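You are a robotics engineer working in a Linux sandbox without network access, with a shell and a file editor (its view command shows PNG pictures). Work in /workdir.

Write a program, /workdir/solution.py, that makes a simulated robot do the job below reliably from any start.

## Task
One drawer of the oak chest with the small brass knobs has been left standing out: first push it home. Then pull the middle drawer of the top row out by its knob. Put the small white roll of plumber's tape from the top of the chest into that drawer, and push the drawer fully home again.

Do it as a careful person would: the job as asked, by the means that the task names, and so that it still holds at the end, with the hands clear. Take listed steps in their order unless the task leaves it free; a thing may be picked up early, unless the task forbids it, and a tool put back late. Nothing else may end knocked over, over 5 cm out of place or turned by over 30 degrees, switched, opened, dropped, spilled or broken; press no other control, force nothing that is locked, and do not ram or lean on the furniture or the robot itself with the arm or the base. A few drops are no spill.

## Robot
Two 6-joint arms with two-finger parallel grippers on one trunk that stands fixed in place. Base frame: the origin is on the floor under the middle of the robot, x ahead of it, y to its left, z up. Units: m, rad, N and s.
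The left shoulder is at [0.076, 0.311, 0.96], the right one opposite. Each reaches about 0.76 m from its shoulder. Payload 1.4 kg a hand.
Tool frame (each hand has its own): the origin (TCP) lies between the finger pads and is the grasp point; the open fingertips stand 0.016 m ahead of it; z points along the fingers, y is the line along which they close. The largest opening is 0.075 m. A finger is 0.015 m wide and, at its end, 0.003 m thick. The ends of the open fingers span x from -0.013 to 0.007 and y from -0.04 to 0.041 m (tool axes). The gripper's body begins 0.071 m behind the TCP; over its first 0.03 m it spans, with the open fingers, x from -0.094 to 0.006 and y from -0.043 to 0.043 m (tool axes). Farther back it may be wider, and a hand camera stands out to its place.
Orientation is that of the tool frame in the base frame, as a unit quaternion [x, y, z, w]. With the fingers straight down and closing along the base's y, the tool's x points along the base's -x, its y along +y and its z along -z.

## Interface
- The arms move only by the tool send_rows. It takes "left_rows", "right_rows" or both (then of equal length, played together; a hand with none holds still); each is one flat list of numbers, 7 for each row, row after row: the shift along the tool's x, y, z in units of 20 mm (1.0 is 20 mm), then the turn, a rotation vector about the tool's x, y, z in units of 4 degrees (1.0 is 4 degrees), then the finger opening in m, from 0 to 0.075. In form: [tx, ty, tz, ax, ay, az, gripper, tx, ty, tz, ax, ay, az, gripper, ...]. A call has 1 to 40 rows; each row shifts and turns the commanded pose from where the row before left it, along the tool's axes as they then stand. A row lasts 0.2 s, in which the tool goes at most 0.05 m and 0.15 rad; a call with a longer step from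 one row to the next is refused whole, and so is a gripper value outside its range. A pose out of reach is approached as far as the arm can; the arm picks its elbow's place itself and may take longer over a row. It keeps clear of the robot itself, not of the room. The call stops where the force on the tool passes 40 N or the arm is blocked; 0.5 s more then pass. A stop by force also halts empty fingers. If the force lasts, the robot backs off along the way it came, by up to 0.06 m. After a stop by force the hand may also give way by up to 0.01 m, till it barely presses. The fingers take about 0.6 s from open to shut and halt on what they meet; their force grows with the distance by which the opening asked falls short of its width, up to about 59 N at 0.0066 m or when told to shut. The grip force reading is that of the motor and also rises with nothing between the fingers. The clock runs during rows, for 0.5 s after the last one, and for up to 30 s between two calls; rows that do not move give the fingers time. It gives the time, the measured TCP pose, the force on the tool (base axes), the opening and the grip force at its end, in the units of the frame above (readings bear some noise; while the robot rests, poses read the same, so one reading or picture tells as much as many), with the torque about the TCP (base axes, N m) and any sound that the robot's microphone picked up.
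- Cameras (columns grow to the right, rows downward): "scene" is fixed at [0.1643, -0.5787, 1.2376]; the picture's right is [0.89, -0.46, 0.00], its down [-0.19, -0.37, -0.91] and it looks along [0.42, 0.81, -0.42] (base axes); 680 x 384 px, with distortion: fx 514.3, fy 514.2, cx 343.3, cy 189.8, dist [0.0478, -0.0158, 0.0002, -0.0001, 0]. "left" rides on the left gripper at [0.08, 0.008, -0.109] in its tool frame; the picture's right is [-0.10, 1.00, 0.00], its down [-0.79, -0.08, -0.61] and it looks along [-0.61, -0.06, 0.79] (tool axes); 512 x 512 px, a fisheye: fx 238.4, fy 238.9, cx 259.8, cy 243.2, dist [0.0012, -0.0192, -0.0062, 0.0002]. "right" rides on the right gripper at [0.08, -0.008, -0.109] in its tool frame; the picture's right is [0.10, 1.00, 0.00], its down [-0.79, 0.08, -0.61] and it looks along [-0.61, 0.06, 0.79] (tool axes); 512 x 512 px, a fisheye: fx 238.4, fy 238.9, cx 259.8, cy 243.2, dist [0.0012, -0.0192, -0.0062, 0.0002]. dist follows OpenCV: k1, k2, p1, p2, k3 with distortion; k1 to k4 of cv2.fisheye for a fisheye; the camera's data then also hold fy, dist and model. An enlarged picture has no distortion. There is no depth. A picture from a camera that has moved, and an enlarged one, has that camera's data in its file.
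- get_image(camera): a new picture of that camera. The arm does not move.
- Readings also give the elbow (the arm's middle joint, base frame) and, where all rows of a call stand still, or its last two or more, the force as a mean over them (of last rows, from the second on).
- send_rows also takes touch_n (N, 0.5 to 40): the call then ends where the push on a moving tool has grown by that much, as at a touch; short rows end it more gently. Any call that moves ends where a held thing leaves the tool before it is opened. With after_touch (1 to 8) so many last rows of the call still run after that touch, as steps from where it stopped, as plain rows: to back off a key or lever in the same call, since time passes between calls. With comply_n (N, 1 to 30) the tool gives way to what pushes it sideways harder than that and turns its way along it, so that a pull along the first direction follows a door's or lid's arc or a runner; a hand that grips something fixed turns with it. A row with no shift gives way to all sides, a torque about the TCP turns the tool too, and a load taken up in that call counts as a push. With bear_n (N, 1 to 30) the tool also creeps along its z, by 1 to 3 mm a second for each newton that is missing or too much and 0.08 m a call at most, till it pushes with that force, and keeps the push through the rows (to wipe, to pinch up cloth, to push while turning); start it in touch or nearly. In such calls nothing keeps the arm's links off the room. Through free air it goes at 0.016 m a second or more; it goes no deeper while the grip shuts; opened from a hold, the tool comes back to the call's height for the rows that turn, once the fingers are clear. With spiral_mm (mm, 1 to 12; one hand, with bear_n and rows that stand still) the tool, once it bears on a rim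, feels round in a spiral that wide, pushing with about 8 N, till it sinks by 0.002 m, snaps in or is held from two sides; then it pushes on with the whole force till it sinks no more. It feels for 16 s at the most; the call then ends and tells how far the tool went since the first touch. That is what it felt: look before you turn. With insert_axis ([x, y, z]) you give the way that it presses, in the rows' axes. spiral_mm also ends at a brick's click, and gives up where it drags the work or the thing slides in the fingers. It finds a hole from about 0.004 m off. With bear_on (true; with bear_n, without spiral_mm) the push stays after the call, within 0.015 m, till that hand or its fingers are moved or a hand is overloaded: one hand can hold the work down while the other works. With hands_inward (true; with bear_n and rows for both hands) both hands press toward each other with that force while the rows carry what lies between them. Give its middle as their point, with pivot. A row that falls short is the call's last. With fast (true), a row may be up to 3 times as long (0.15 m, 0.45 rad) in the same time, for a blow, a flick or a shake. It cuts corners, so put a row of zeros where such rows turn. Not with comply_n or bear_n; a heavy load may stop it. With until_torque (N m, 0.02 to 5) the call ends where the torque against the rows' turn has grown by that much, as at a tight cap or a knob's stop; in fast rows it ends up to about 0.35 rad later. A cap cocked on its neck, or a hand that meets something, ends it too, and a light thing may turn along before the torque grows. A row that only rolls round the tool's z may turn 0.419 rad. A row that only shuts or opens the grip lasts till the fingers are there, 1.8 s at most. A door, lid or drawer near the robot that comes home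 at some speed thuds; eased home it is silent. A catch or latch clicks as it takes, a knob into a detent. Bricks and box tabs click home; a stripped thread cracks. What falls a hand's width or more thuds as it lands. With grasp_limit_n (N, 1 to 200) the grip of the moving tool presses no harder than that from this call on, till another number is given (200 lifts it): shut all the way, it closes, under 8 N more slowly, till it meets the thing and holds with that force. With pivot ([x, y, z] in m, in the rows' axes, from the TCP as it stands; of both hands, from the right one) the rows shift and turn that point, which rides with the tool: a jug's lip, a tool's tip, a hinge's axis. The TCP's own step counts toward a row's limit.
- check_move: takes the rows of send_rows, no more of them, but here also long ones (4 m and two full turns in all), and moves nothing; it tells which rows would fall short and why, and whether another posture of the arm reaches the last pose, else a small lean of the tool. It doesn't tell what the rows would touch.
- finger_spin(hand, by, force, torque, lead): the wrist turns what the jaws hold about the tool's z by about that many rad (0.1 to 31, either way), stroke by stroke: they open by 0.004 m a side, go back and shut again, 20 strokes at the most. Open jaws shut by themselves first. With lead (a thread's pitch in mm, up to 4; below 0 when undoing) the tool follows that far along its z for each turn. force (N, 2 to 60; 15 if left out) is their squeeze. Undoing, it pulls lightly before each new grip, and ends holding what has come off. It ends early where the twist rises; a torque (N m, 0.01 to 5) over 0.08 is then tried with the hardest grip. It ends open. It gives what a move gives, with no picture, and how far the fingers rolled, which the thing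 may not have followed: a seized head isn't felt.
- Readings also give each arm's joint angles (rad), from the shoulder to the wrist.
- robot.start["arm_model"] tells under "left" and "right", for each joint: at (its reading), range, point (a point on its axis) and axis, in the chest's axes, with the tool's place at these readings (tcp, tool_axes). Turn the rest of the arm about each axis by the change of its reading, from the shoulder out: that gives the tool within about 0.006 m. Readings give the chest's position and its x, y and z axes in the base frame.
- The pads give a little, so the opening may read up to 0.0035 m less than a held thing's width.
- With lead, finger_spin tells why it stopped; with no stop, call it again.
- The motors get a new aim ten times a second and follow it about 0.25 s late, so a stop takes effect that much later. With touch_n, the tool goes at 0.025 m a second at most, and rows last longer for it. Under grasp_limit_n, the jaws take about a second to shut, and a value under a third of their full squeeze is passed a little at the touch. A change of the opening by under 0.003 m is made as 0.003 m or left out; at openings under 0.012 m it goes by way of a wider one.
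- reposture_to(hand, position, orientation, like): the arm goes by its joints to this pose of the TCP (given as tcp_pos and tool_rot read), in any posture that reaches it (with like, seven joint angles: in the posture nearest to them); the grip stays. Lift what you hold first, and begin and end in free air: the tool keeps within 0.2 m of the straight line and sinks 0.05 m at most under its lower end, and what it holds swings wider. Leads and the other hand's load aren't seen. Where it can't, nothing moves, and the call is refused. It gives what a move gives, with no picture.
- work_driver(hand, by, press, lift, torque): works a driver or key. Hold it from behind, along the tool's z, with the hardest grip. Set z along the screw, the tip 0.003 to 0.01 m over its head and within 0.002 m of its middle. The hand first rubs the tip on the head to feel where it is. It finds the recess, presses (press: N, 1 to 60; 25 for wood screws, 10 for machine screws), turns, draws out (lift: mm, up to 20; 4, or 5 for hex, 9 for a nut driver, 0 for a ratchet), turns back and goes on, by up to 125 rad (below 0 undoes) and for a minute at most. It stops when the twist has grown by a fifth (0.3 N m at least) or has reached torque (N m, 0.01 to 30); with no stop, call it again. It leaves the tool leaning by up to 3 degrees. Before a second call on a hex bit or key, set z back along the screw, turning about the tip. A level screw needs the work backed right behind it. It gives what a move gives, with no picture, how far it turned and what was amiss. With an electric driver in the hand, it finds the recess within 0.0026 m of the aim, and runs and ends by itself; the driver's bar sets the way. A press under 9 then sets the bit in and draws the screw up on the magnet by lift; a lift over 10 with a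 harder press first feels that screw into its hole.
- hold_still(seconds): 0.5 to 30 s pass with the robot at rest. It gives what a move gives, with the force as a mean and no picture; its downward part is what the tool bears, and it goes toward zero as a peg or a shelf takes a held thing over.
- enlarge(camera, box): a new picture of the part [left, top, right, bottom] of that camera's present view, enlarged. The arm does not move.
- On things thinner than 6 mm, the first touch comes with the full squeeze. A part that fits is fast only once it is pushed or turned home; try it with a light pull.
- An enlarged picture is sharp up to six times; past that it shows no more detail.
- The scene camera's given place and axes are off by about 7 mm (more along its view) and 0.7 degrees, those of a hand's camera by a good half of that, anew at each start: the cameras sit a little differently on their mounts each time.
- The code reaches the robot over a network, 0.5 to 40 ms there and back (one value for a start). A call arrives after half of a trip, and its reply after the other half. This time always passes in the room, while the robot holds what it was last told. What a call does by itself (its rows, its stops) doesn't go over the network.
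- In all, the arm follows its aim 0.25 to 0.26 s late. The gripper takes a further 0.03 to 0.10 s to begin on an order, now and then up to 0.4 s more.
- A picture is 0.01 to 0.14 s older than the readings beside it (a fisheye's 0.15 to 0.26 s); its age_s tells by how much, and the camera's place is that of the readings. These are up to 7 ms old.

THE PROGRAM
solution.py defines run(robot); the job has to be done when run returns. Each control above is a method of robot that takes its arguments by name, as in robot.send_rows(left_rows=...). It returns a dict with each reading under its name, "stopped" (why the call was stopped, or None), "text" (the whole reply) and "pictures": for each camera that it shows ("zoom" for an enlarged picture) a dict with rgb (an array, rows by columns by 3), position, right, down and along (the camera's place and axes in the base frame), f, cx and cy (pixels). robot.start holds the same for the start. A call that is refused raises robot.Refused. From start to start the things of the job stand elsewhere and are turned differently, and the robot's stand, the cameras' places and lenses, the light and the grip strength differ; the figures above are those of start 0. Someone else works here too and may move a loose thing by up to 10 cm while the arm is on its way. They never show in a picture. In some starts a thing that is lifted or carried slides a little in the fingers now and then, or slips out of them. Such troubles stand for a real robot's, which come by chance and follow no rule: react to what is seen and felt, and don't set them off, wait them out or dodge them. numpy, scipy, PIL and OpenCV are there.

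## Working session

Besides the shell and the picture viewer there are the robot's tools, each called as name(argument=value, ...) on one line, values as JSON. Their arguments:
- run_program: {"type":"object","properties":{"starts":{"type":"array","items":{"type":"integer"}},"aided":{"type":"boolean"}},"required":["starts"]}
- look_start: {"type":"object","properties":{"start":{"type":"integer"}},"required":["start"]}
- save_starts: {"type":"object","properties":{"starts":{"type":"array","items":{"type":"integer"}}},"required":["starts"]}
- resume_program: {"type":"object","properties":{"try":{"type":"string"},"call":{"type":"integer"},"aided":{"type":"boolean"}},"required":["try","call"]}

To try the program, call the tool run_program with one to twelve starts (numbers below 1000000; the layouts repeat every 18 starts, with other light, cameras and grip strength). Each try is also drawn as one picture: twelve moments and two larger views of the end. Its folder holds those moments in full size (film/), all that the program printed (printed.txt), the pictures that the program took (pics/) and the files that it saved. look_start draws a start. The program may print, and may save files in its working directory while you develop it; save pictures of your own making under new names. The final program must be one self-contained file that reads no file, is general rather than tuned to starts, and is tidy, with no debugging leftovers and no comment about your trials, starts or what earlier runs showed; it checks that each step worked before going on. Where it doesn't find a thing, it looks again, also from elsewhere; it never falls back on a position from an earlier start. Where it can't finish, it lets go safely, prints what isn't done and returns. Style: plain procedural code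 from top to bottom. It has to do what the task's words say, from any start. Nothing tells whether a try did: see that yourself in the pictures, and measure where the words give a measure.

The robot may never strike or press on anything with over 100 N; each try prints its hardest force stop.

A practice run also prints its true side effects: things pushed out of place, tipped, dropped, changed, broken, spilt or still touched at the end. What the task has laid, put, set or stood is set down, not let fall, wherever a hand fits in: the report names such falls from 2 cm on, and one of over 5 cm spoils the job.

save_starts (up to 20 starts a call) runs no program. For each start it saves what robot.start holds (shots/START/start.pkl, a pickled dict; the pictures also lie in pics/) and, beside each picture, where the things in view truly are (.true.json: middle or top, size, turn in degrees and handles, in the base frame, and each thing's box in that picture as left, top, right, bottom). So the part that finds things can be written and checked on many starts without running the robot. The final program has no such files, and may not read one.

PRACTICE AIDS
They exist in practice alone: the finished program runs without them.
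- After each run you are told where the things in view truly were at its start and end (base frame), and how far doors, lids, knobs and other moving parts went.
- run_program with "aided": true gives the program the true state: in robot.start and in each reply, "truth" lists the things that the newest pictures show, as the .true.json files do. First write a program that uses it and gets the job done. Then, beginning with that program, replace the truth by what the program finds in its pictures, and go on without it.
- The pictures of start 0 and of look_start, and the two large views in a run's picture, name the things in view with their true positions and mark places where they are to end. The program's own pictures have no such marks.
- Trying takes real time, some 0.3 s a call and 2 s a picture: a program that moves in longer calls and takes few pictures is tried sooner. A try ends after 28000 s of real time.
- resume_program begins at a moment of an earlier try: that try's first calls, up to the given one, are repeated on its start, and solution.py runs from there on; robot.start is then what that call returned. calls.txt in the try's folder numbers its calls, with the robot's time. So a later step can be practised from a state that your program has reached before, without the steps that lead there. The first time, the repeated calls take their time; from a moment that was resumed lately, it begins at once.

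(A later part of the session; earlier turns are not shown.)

View /workdir/runs/042_start1819/film.png

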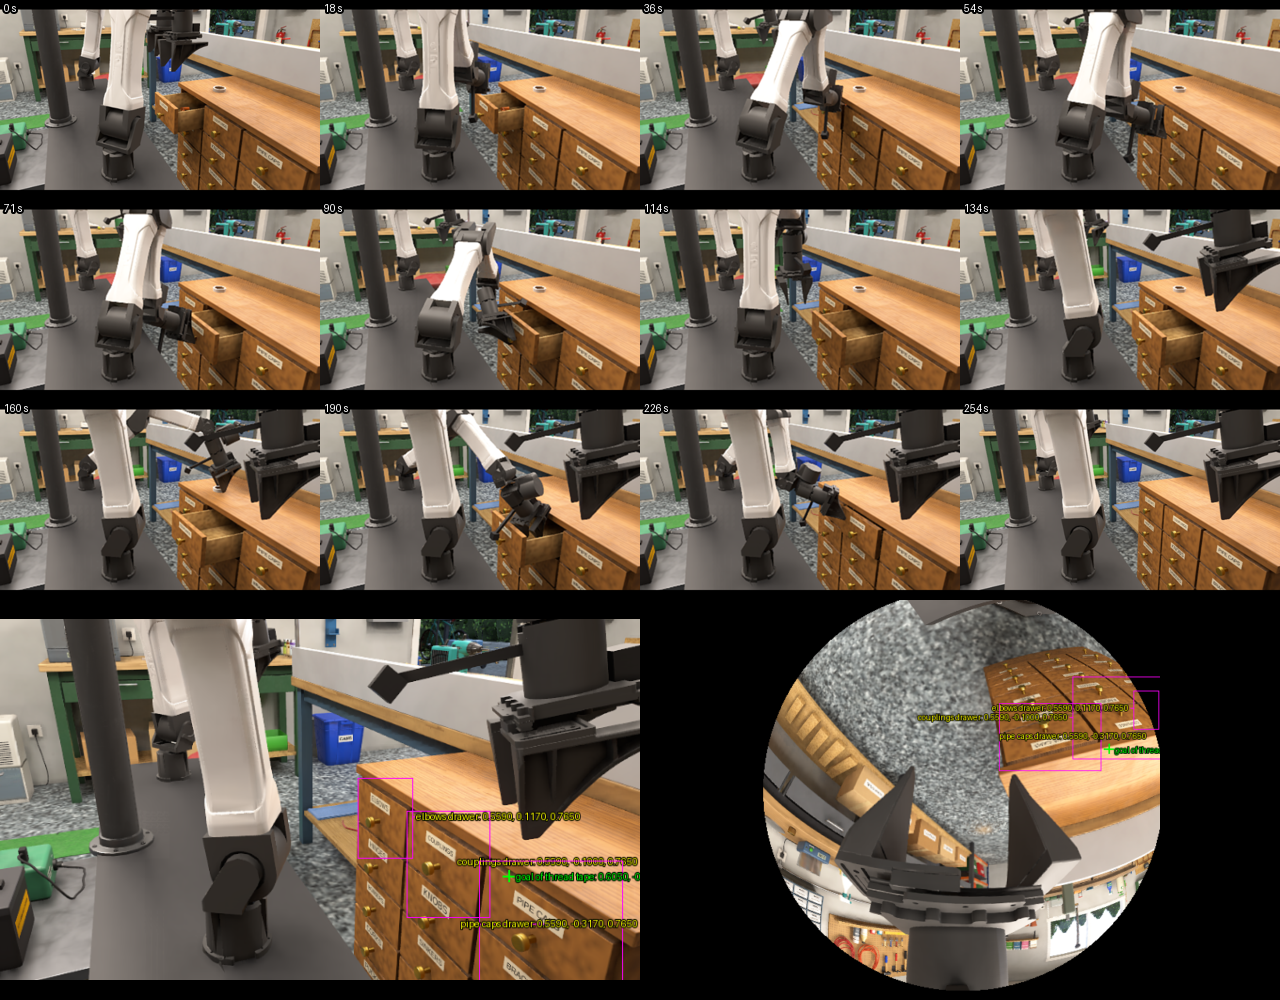

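```bash
cd /workdir && grep -rl "compartment" --include=*.json . | head -5; python3 - <<'E'
import json,glob
seen=0
for f in sorted(glob.glob('**/*.json',recursive=True)):
    t=open(f).read()
    if 'compartment' in t:
        d=json.loads(t)
        items=d if isinstance(d,list) else d.get('things',d)
        print(f)
        for it in items:
            s=json.dumps(it)
            if 'coupling' in s or 'tape' in s: print('  ',s[:500])
        seen+=1
        if seen>=3: break
E
grep -rn "compartment" --include=*.txt --include=*.py --include=*.md . | cut -c1-400 | head
```

```text
(no output)
```

```bash
cd /workdir && sed -n 1,70p solution.py && sed -n 1040,1301p solution.py
```

```text
"""Shut the open drawer of the oak chest, then put the roll of tape away in the middle top drawer.

The hands' cameras place each hand against the grid of drawer labels. Every reach is chosen among
many hand poses by how well a model of the arm clears a model of the chest and of the robot.
"""
import itertools

import cv2
import numpy as np
from scipy.ndimage import map_coordinates
from scipy.sparse.csgraph import dijkstra
from scipy.spatial.transform import Rotation

X, Y, Z = np.eye(3)
HANDS = ("left", "right")
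OPEN, KNOB_OPENING, TAPE_OPENING = 0.075, 0.05, 0.06
TAPE_GRIP = 25
HOVER = 0.035

# The chest's frame: the origin is on the floor under the face of the middle column of drawers,
# x runs into the chest, y to the left as seen from the front, z up.
COLUMN_PITCH, ROW_PITCH = 0.217, 0.11
DRAWERS = [(row, column) for row in range(6) for column in (1, 0, -1)]
MIDDLE = DRAWERS.index((0, 0))
DRAWER_AT = np.array([[0.0, column * COLUMN_PITCH, -row * ROW_PITCH] for row, column in DRAWERS])
LABEL_Z, LABEL_HALF = 0.806, (0.0425, 0.011)
BEFORE_LABELS = np.array([-0.1, 0.0, LABEL_Z])
KNOB, KNOB_WIDTH = np.array([-0.024, 0.0, 0.768]), 0.024
TRAVEL, WIDE_OPEN = 0.2, 0.19
FLOOR_Z, TOP_Z = 0.736, 0.86
TOP_FRONT, TOP_BACK, TOP_HALF_WIDTH = 0.007, 0.295, 0.337
TAPE_RADIUS, HOLE_RADIUS, TAPE_HEIGHT = 0.0258, 0.0197, 0.013

# Boxes, each as its lowest and highest corner.
FURNITURE = np.array([
    [[0.014, -0.33, 0.0], [0.3, 0.33, 0.725]],                          # the case under the top row
    [[0.014, 0.1, 0.725], [0.3, 0.33, 0.842]],                          # and beside the middle drawer
    [[0.014, -0.33, 0.725], [0.3, -0.1, 0.842]],
    [[-0.03, -0.33, 0.0], [0.014, 0.33, 0.6]],                          # the lower drawers' knobs
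    [[TOP_FRONT, -TOP_HALF_WIDTH, 0.835], [0.3, TOP_HALF_WIDTH, TOP_Z]],
    [[TOP_BACK, -2.0, 0.0], [1.0, 2.0, 0.9]],                           # the bench behind it
    [[0.31, -0.45, 0.9], [0.4, 2.0, 1.03]]])                            # and its back board
DRAWER_FRONT = np.array([
    [[0.0, -0.105, 0.725], [0.016, 0.105, 0.832]],
    [[-0.03, -0.012, 0.756], [0.0, 0.012, 0.78]]])                      # the knob
DRAWER_BODY = np.array([
    [[0.014, 0.094, 0.73], [0.26, 0.1, 0.818]],
    [[0.014, -0.1, 0.73], [0.26, -0.094, 0.818]],
    [[0.014, -0.1, 0.73], [0.02, 0.1, 0.818]],
    [[0.02, -0.1, 0.73], [0.06, 0.1, 0.767]]])                          # fittings that the front hides
STAND = np.array([                                                      # the robot's own, in its base frame
    [[-0.1, -0.445, 0.0], [0.177, 0.445, 0.855]],
    [[-0.065, -0.025, 0.86], [-0.015, 0.025, 1.9]]])

ARM_BASE = {"left": np.array([0.06, 0.3, 0.96]), "right": np.array([0.06, -0.3, 0.96])}
SHOULDER_OFFSET, SHOULDER_RADIUS = 0.02, 0.065
UPPER_ARM, FOREARM, FOREARM_BEND, WRIST_LINK = 0.264, 0.2523, 0.24, 0.0736
WRIST_IN_TOOL = np.array([-0.044, 0.0, -0.1665])
FRICTION_LAG = np.array([0.0035, 0.003, 0.0075, 0.006, 0.0055, 0.005])   # rad, for each joint
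FRICTION_LAG_BY_REACH = np.array([0, 0.018, 0, 0, 0, 0])
JOINT_SAG = np.array([0, 0.019, 0.012, 0.042, 0.034, 0])                # rad for each metre of level reach
JOINT_OFFSET = np.array([0.007, 0.005, 0.005, 0.038, 0.022, 0.05])      # rad, the usual size of the unknown offsets
ARM_LEAN = -0.015 * Y
FINGERS_DOWN = np.diag([-1.0, 1.0, -1.0])
FINGER_PAD = np.array([-0.004, 0.0, 0.0])
FINGERTIP = np.array([0.0, 0.0, 0.016])
FINGER_CORNER = np.array([0.007, 0.0, 0.016])                           # the lowest point of a tilted hand
FINGER_FRONT = np.array([-0.006, 0.0, 0.016])                           # and its foremost
FINGER_OUTLINE = np.array([[0.007, 0.012, -0.021], [0.007, 0.0074, -0.011], [0.007, 0.0022, 0.016],
                           FINGER_CORNER, [-0.005, 0.0, 0.016], [-0.03, 0.0, -0.016]])
        before, drawn = drawn, (start - tool_now(job, hand))[0, 3]
        if drawn > way or drawn < before + 0.0003 or not pulled:
            break
    job["out"][MIDDLE] += drawn
    relax(job, hand)


def pull_out(job):
    for _ in range(4):
        hand, grip, farthest = plan_pull(job)
        if farthest < job["out"][MIDDLE] + 0.025:
            break
        use(job, hand)
        set_fingers(job, hand, KNOB_OPENING)
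        travel(job, hand, standoff(job, hand, grip, KNOB_OPENING, 0.06))
        look(job, hand, MIDDLE)
        settle(job, hand, standoff(job, hand, grip, KNOB_OPENING, 0.03), within=0.004)
        settle(job, hand, grip)
        look(job, hand, MIDDLE)
        settle(job, hand, grip)
        set_fingers(job, hand, 0.0)
        if abs(width(job, hand) - KNOB_WIDTH) < 0.005:
            pull(job, hand, farthest - job["out"][MIDDLE])
        set_fingers(job, hand, KNOB_OPENING)
        settle(job, hand, standoff(job, hand, tool_now(job, hand), KNOB_OPENING, 0.06), within=0.01)
        if measure_drawer(job, hand, MIDDLE) > WIDE_OPEN - 0.025:
            break
    if job["out"][MIDDLE] < 0.11:
        raise RuntimeError("the drawer does not come out far enough")


# ---------------------------------------------------------------- moving the tape

def look_closely(job, hand, picture, camera, place):
    """The tape's exact place from an enlarged part of the present view, or None if it is not about there."""
    column, row = project(picture, camera, place)
    half = picture["f"] * 3 * TAPE_RADIUS / np.linalg.norm(place - camera[:3, 3])
    height, breadth = picture["rgb"].shape[:2]
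    box = np.clip([column - half, row - half, column + half, row + half], 0, [breadth - 1, height - 1] * 2)
    close = prepare(job["robot"].enlarge(camera=hand, box=[int(edge) for edge in box])["pictures"]["zoom"])
    camera = camera @ np.linalg.inv(camera_pose(picture)) @ camera_pose(close)
    place, _ = search_tape(close, camera, place - [0.03, 0.03, 0], place + 0.03)
    place, score = fit_tape(close, camera, place)
    return place if score > 0.5 else None


def find_tape(job, put_in):
    """The place of the tape's foot, on the chest's top or on the open drawer's floor; None if no view shows it."""
    patches = [([TOP_FRONT, -TOP_HALF_WIDTH, TOP_Z], [TOP_BACK, TOP_HALF_WIDTH]),
               ([0.04 - job["out"][MIDDLE], -0.075, FLOOR_Z], [0.05, 0.075])]
    targets = [np.array([0.12, 0, TOP_Z]), np.array([-0.05, 0, FLOOR_Z])]
    for hand, target in itertools.product((job["busy"], other(job["busy"])), targets[::-1] if put_in else targets):
        use(job, hand)
        set_fingers(job, hand, OPEN)
        for picture, camera in views(job, hand, target, MIDDLE):
            for low, high in patches:
                place, score = search_tape(picture, camera, low, high)
                place = look_closely(job, hand, picture, camera, place) if score > 0.5 else None
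                if place is not None:
                    return np.array([*place[:2], low[2]])
    return None


def grasps(job, places, tilts):
    """Tool poses round the tape's outside at these places, with their tilts and each hand's ease at them."""
    heading, tilt, index = grid(np.arange(-90, 91, 10), tilts, np.arange(len(places)))
    tools = poses(attitudes(heading, tilt), places[index] + 0.001 * Z, FINGER_CORNER)
    above = poses(tools[:, :3, :3], tools[:, :3, 3] + HOVER * Z)
    return tools, tilt, {hand: ease(hand, [(job, tools), (job, above)], OPEN) for hand in HANDS}


def plan_release(job, hand, load):
    """The pose at which a hand with this load sets it on the drawer's floor, and its merit."""
    heading, tilt, lean = grid(np.arange(-130, 131, 10), np.arange(0, 51, 5), (-10, 0, 10))
    axes = attitudes(heading, tilt, lean=lean)
    slant = np.arccos(np.clip((axes @ load[:3, 2])[:, 2], -1, 1))
    index, depth, side = grid(np.flatnonzero(slant < 0.45), np.arange(0.09, 0.131, 0.008), np.linspace(-0.04, 0.04, 5))
    axes, slant = axes[index], slant[index]
    height = FLOOR_Z + TAPE_RADIUS * np.sin(slant) + TAPE_HEIGHT / 2 * np.cos(slant)
    places = np.column_stack([depth - job["out"][MIDDLE], side, height])
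    loaded = dict(job, **{hand: dict(job[hand], load=load)})
    stages = [(loaded, poses(axes, places + rise * Z, load[:3, 3])) for rise in (0.008, 0.025, 0.05, 0.08, 0.12, 0.16)]
    merit = ease(hand, stages, TAPE_OPENING, touching=False) * (1 - slant)
    return stages[0][1][merit.argmax()], merit.max()


def held(tool, place):
    return np.linalg.inv(tool) @ pose(np.eye(3), place + TAPE_HEIGHT / 2 * Z)


def plan_grasp(job, place):
    """A hand that can both take the tape and set it into the drawer, with its pose; None if neither can."""
    tools, tilt, merits = grasps(job, place[None], np.arange(10, 51, 2))
    for hand in HANDS:
        merits[hand] *= 1 - 0.02 * np.abs(tilt - 28) - 0.05 * np.abs(tools[:, 0, 1])
        if merits[hand].max() > 0:
            merits[hand] *= np.sqrt(max(plan_release(job, hand, held(tools[merits[hand].argmax()], place))[1], 0))
    hand, best, merit = best_hand(job, merits)
    return (hand, tools[best]) if merit > 0.1 else (None, None)


def plan_drag(job, place):
    """A hand, its pose with the fingertips in the tape's hole, and the shift that brings the tape within grasp.

    At the end of the arm's reach, the fingertips stop short and bear lightly on the tape's near rim."""
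    goals = np.column_stack(grid(np.arange(0.05, 0.2, 0.015), np.arange(-0.15, 0.151, 0.025), TOP_Z))
    tools, tilt, merits = grasps(job, goals, (34, 40, 46, 50))
    shifts = (tools[:, :3] @ [*FINGER_CORNER, 1] - place) * [1, 1, 0]
    liking = 1 - 0.02 * (tilt - 34) - 2 * np.linalg.norm(shifts, axis=1)
    shift = shifts[best_hand(job, {hand: merit * np.maximum(liking, 0.01) for hand, merit in merits.items()})[1]]
    heading, tilt, roll, short = grid(np.arange(-70, 71, 10), np.arange(30, 73, 2), np.arange(-105, 106, 15),
                                      (0, 0.01, 0.02))
    axes = attitudes(heading, tilt, roll)
    tips = place + np.outer(0.0015 + np.abs(axes[:, 2, :2]) @ [0.006, 0.003], Z) - short[:, None] * axes[:, :, 2]
    stages = [(job, poses(axes, tips + step, FINGERTIP)) for step in (0 * Z, HOVER * Z, shift)]
    liking = (1 - 0.01 * tilt) * (1 - 40 * short)
    hand, best, merit = best_hand(job, {name: ease(name, stages, 0.0) * liking for name in HANDS})
    if merit <= 0:
        raise RuntimeError("the tape is out of reach")
    return hand, shifted(stages[0][1][best], -0.4 * short[best] * Z), shift + 0.5 * HOLE_RADIUS * unit(shift)


def come_over(job, hand, tool, place):
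    """Brings a hand to just above its pose at the tape. Gives the tape's exact place, or None if it has gone."""
    use(job, hand)
    set_fingers(job, hand, OPEN)
    back = -unit(tool[:3, 2] * [1, 1, 0])
    travel(job, hand, shifted(tool, 0.06 * Z + 0.07 * back))
    seen = look_closely(job, hand, *look(job, hand, MIDDLE), place)
    if seen is not None:
        settle(job, hand, shifted(tool, seen - place + 0.03 * Z + 0.01 * back), within=0.003)
        seen = look_closely(job, hand, *look(job, hand, MIDDLE), seen)
    return seen


def drag_nearer(job, place):
    """Slides the tape along the top by its hole. The arm sags less as it draws in, so the way slopes down."""
    hand, tool, shift = plan_drag(job, place)
    seen = come_over(job, hand, shifted(tool, 0.03 * Z), place)
    if seen is not None:
        tool = shifted(tool, seen - place)
        lower = shifted(tool, -(max(seen[2] - TOP_Z, 0) + 0.002) * Z)
        set_fingers(job, hand, 0.0)
        settle(job, hand, shifted(tool, 0.02 * Z))
        settle(job, hand, tool, 0.03)
        move(job, hand, [shifted(lower, 0.5 * shift), shifted(lower, shift)], 0.04)
        settle(job, hand, shifted(tool_now(job, hand), 0.06 * Z), within=0.01)


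def holding(job, hand):
    return abs(width(job, hand) - 2 * TAPE_RADIUS) < 0.012


def take_tape(job, hand, tool, place):
    seen = come_over(job, hand, tool, place)
    if seen is None:
        return False
    tool = shifted(tool, seen - place)
    settle(job, hand, shifted(tool, 0.02 * Z), 0.03)
    settle(job, hand, tool, 0.03)
    set_fingers(job, hand, 0.0, TAPE_GRIP)
    if holding(job, hand):
        job[hand]["load"] = held(tool_now(job, hand), seen)
        settle(job, hand, shifted(tool, HOVER * Z), within=0.005)
    if not holding(job, hand):
        let_go(job, hand, OPEN)
    return job[hand]["load"] is not None


def let_go(job, hand, opening):
    """Opens the fingers and lifts them straight up, to above the chest's top."""
    set_fingers(job, hand, opening)
    job[hand]["load"] = None
    tool = tool_now(job, hand)
    for step in line(tool, shifted(tool, max(TOP_Z + 0.06 - tool[2, 3], 0) * Z), 0.04):
        move(job, hand, [step], 0.06)


def set_down(job, hand, lowest):
    """Lowers the hand's load in small steps till it sinks no more, or is down to the lowest height."""
    tool = start = tool_now(job, hand)
    while holding(job, hand) and (tool @ job[hand]["load"])[2, 3] > lowest:
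        before = tool[2, 3]
        move(job, hand, [shifted(start, (before - 0.01 - start[2, 3]) * Z)], 0.02)
        tool = tool_now(job, hand)
        if before - tool[2, 3] < 0.004:
            break


def set_into_drawer(job, hand):
    """Carries the tape low over the chest and lowers it to the drawer's floor. Tells whether it was held till there."""
    release, merit = plan_release(job, hand, job[hand]["load"])
    if merit <= 0:
        raise RuntimeError("the hand does not fit into the drawer")
    above = shifted(release, (TOP_Z + HOVER - FLOOR_Z) * Z)
    travel(job, hand, above, 0.08)
    for tool in line(above, shifted(release, 0.008 * Z), 0.04):
        if holding(job, hand):
            settle(job, hand, tool, within=0.004)
    set_down(job, hand, FLOOR_Z - 0.005)
    kept = holding(job, hand)
    if kept and miss(job, hand, release) > 0.03:
        raise RuntimeError("something keeps the tape from the drawer's floor")
    let_go(job, hand, TAPE_OPENING)
    return kept


def put_tape_away(job):
    """Goes on till the tape is seen in the drawer, or was felt to rest on its floor and shows nowhere else."""
    put_in = False
    for _ in range(12):
        place = find_tape(job, put_in)
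        if place is None and not put_in:
            raise RuntimeError("the tape is not to be seen")
        if place is None or place[2] == FLOOR_Z:
            if not put_in:
                print("The tape slipped into the drawer before it was set down.")
            return
        hand, tool = plan_grasp(job, place)
        if hand is None:
            drag_nearer(job, place)
        put_in = hand is not None and take_tape(job, hand, tool, place) and set_into_drawer(job, hand)
    raise RuntimeError("the tape does not get into the drawer")


# ---------------------------------------------------------------- the job

def withdraw(job):
    """Sets down what a hand still holds, and takes the hand that is at work away from the chest."""
    hand = job["busy"]
    if hand is not None:
        if job[hand]["load"] is not None:
            set_down(job, hand, FLOOR_Z - 0.005)
            let_go(job, hand, TAPE_OPENING)
        elif job[hand]["opening"] < width(job, hand) - 0.005:
            set_fingers(job, hand, KNOB_OPENING)
        park(job, hand)


def run(robot):
    job = {"robot": robot, "reading": robot.start, "chest": np.eye(4), "out": np.zeros(len(DRAWERS)),
           "looks": [], "busy": None}
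    for hand in HANDS:
        job[hand] = {"error": np.eye(4), "placed": False, "lead": np.zeros(6), "strain": np.zeros(6), "load": None,
                     "opening": OPEN}
    to_do = ["pushing the open drawer home", "pulling the middle drawer out", "putting the tape in",
             "pushing the middle drawer home"]
    try:
        survey(job)
        push_home(job, find_open_drawer(job))
        to_do.pop(0)
        pull_out(job)
        to_do.pop(0)
        put_tape_away(job)
        to_do.pop(0)
        push_home(job, MIDDLE)
    except (RuntimeError, robot.Refused) as trouble:
        print(f"Stopped, as {trouble}. Not done: {', '.join(to_do)}.")
    try:
        withdraw(job)
    except (RuntimeError, robot.Refused) as trouble:
        print(f"The hand stays where it is, as {trouble}.")
```

```bash
cd /workdir && cp solution.py final_keep.py && cat > solution.py <<'E'
def run(robot):
    for camera in ("scene", "left", "right"):
        for thing in robot.get_image(camera=camera).get("truth", []):
            if "coupling" in str(thing) or "tape" in str(thing):
                print(camera, thing)
E
tail -3 runs/042_start1819/calls.txt
```

```text
146 249.8 s send_rows
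147 252.0 s send_rows
148 254.0 s send_rows
```

resume_program(try="042_start1819", call=148, aided=true)

```text
start 1819: the program ran to its end; ended at 254 s after 3 calls; force stops 0; side effects: none; picture: runs/043_start1819/film.png
truly, at the start (base frame, m): elbows drawer middle [0.439, 0.117, 0.765], slid to 0.12 (shut 0.0, open 0.2); couplings drawer middle [0.559, -0.1, 0.765], slid to 0.0 (shut 0.0, open 0.2); thread tape middle [0.558, 0.065, 0.866], turned 154.0 degrees; copper elbow middle [0.389, 0.181, 0.744], turned -83.0 degrees; copper elbow middle [0.395, 0.124, 0.744], turned -98.0 degrees; copper elbow middle [0.393, 0.072, 0.744], turned -84.0 degrees; copper elbow middle [0.467, 0.122, 0.744], turned -95.0 degrees; copper elbow middle [0.467, 0.181, 0.744], turned -105.0 degrees
truly, at the end (base frame, m): elbows drawer middle [0.559, 0.117, 0.765], slid to -0.0 (shut 0.0, open 0.2); couplings drawer middle [0.559, -0.1, 0.765], slid to -0.0 (shut 0.0, open 0.2); pipe caps drawer middle [0.559, -0.317, 0.765], slid to 0.0 (shut 0.0, open 0.2)
truly, parts that move: elbows drawer slides from 0 (shut) to 200 (open) mm: 120 at the start, -0 to 120 on the way, -0 at the end; couplings drawer slides from 0 (shut) to 200 (open) mm: 0 at the start, 0 to 135.1 on the way, -0 at the end; pipe caps drawer slides from 0 (shut) to 200 (open) mm: 0 at the start, 0 to 0 on the way, 0 at the end; knobs drawer slides from 0 (shut) to 200 (open) mm: 0 at the start, 0 to 0 on the way, 0 at the end; hinges drawer slides from 0 (shut) to 200 (open) mm: 0 at the start, 0 to 0 on the way, 0 at the end; bobbers drawer slides from 0 (shut) to 200 (open) mm: 0 at the start, 0 to 0 on the way, 0 at the end; sinkers drawer slides from 0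 (shut) to 200 (open) mm: 0 at the start, 0 to 0 on the way, 0 at the end; corks drawer slides from 0 (shut) to 200 (open) mm: 0 at the start, 0 to 0 on the way, 0 at the end
scene {'name': 'couplings drawer', 'centre': [0.559, -0.1, 0.765], 'handles': [[0.431, -0.1, 0.768]], 'moves': 'slides', 'axis': [-1.0, 0.0, 0.0], 'now': -0.0, 'shut_open': [0.0, 0.2]}
scene {'name': 'thread tape', 'centre': [0.558, -0.121, 0.742], 'size': [0.052, 0.052, 0.013], 'yaw': -177.0, 'tilt': 0, 'foot_top_z': [0.736, 0.749]}
left {'name': 'couplings drawer', 'centre': [0.559, -0.1, 0.765], 'handles': [[0.431, -0.1, 0.768]], 'moves': 'slides', 'axis': [-1.0, 0.0, 0.0], 'now': -0.0, 'shut_open': [0.0, 0.2]}
left {'name': 'thread tape', 'centre': [0.558, -0.121, 0.742], 'size': [0.052, 0.052, 0.013], 'yaw': -177.0, 'tilt': 0, 'foot_top_z': [0.736, 0.749]}
right {'name': 'couplings drawer', 'centre': [0.559, -0.1, 0.765], 'handles': [[0.431, -0.1, 0.768]], 'moves': 'slides', 'axis': [-1.0, 0.0, 0.0], 'now': -0.0, 'shut_open': [0.0, 0.2]}
```

```bash
cd /workdir && cp final_keep.py solution.py && cmp solution.py runs/042_start1819/solution.py && echo restored && cat $(ls -d runs/* | tail -1)/printed.txt
```

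```text
restored
scene {'name': 'couplings drawer', 'centre': [0.559, -0.1, 0.765], 'handles': [[0.431, -0.1, 0.768]], 'moves': 'slides', 'axis': [-1.0, 0.0, 0.0], 'now': -0.0, 'shut_open': [0.0, 0.2]}
scene {'name': 'thread tape', 'centre': [0.558, -0.121, 0.742], 'size': [0.052, 0.052, 0.013], 'yaw': -177.0, 'tilt': 0, 'foot_top_z': [0.736, 0.749]}
left {'name': 'couplings drawer', 'centre': [0.559, -0.1, 0.765], 'handles': [[0.431, -0.1, 0.768]], 'moves': 'slides', 'axis': [-1.0, 0.0, 0.0], 'now': -0.0, 'shut_open': [0.0, 0.2]}
left {'name': 'thread tape', 'centre': [0.558, -0.121, 0.742], 'size': [0.052, 0.052, 0.013], 'yaw': -177.0, 'tilt': 0, 'foot_top_z': [0.736, 0.749]}
right {'name': 'couplings drawer', 'centre': [0.559, -0.1, 0.765], 'handles': [[0.431, -0.1, 0.768]], 'moves': 'slides', 'axis': [-1.0, 0.0, 0.0], 'now': -0.0, 'shut_open': [0.0, 0.2]}
```

```bash
cd /workdir && ls runs/042_start1819/pics | grep -v json | tail -70 | tr '\n' ' '; grep -vn send_rows runs/042_start1819/calls.txt | tail -15
```

```text
000_left.png 000_right.png 000_scene.png 007_right.png 008_right.png 016_right.png 036_right.png 042_right.png 046_right.png 058_right.png 066_right.png 071_right.png 084_right.png 093_right.png 095_right.png 100_right.png 101_zoom.png 111_left.png 116_left.png 117_zoom.png 120_left.png 121_zoom.png 151_left.png 152_zoom.png 157_left.png 176_left.png 56:56 91.0 s get_image
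66:66 107.5 s get_image
73:73 120.4 s get_image
75:75 122.8 s get_image
79:79 128.5 s get_image
80:80 128.9 s enlarge
88:88 144.6 s get_image
92:92 150.9 s get_image
93:93 151.3 s enlarge
96:96 154.9 s get_image
97:97 155.2 s enlarge
123:123 198.4 s get_image
124:124 198.8 s enlarge
128:128 205.1 s get_image
144:144 245.4 s get_image
```

```bash
cd /workdir && python3 -c "
from PIL import Image
a=Image.open('runs/042_start1819/pics/151_left.png').convert('RGB').resize((700,700));b=Image.open('runs/042_start1819/pics/152_zoom.png').convert('RGB').resize((700,700))
c=Image.new('RGB',(1400,700));c.paste(a,(0,0));c.paste(b,(700,0));c.save('dev/check_1819.png')"; rm final_keep.py; cmp solution.py dev/sol.py && cmp solution.py runs/042_start1847/solution.py && echo final-in-place
```

```text
final-in-place
```

View /workdir/dev/check_1819.png

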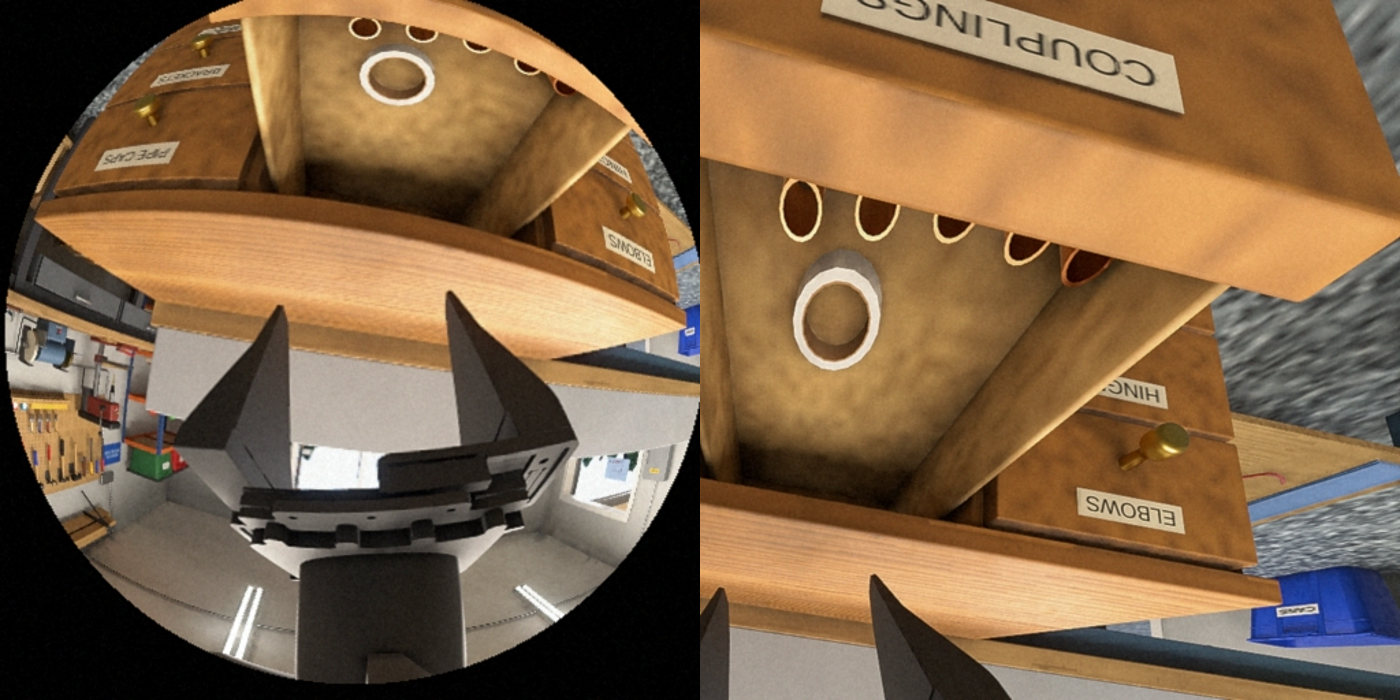

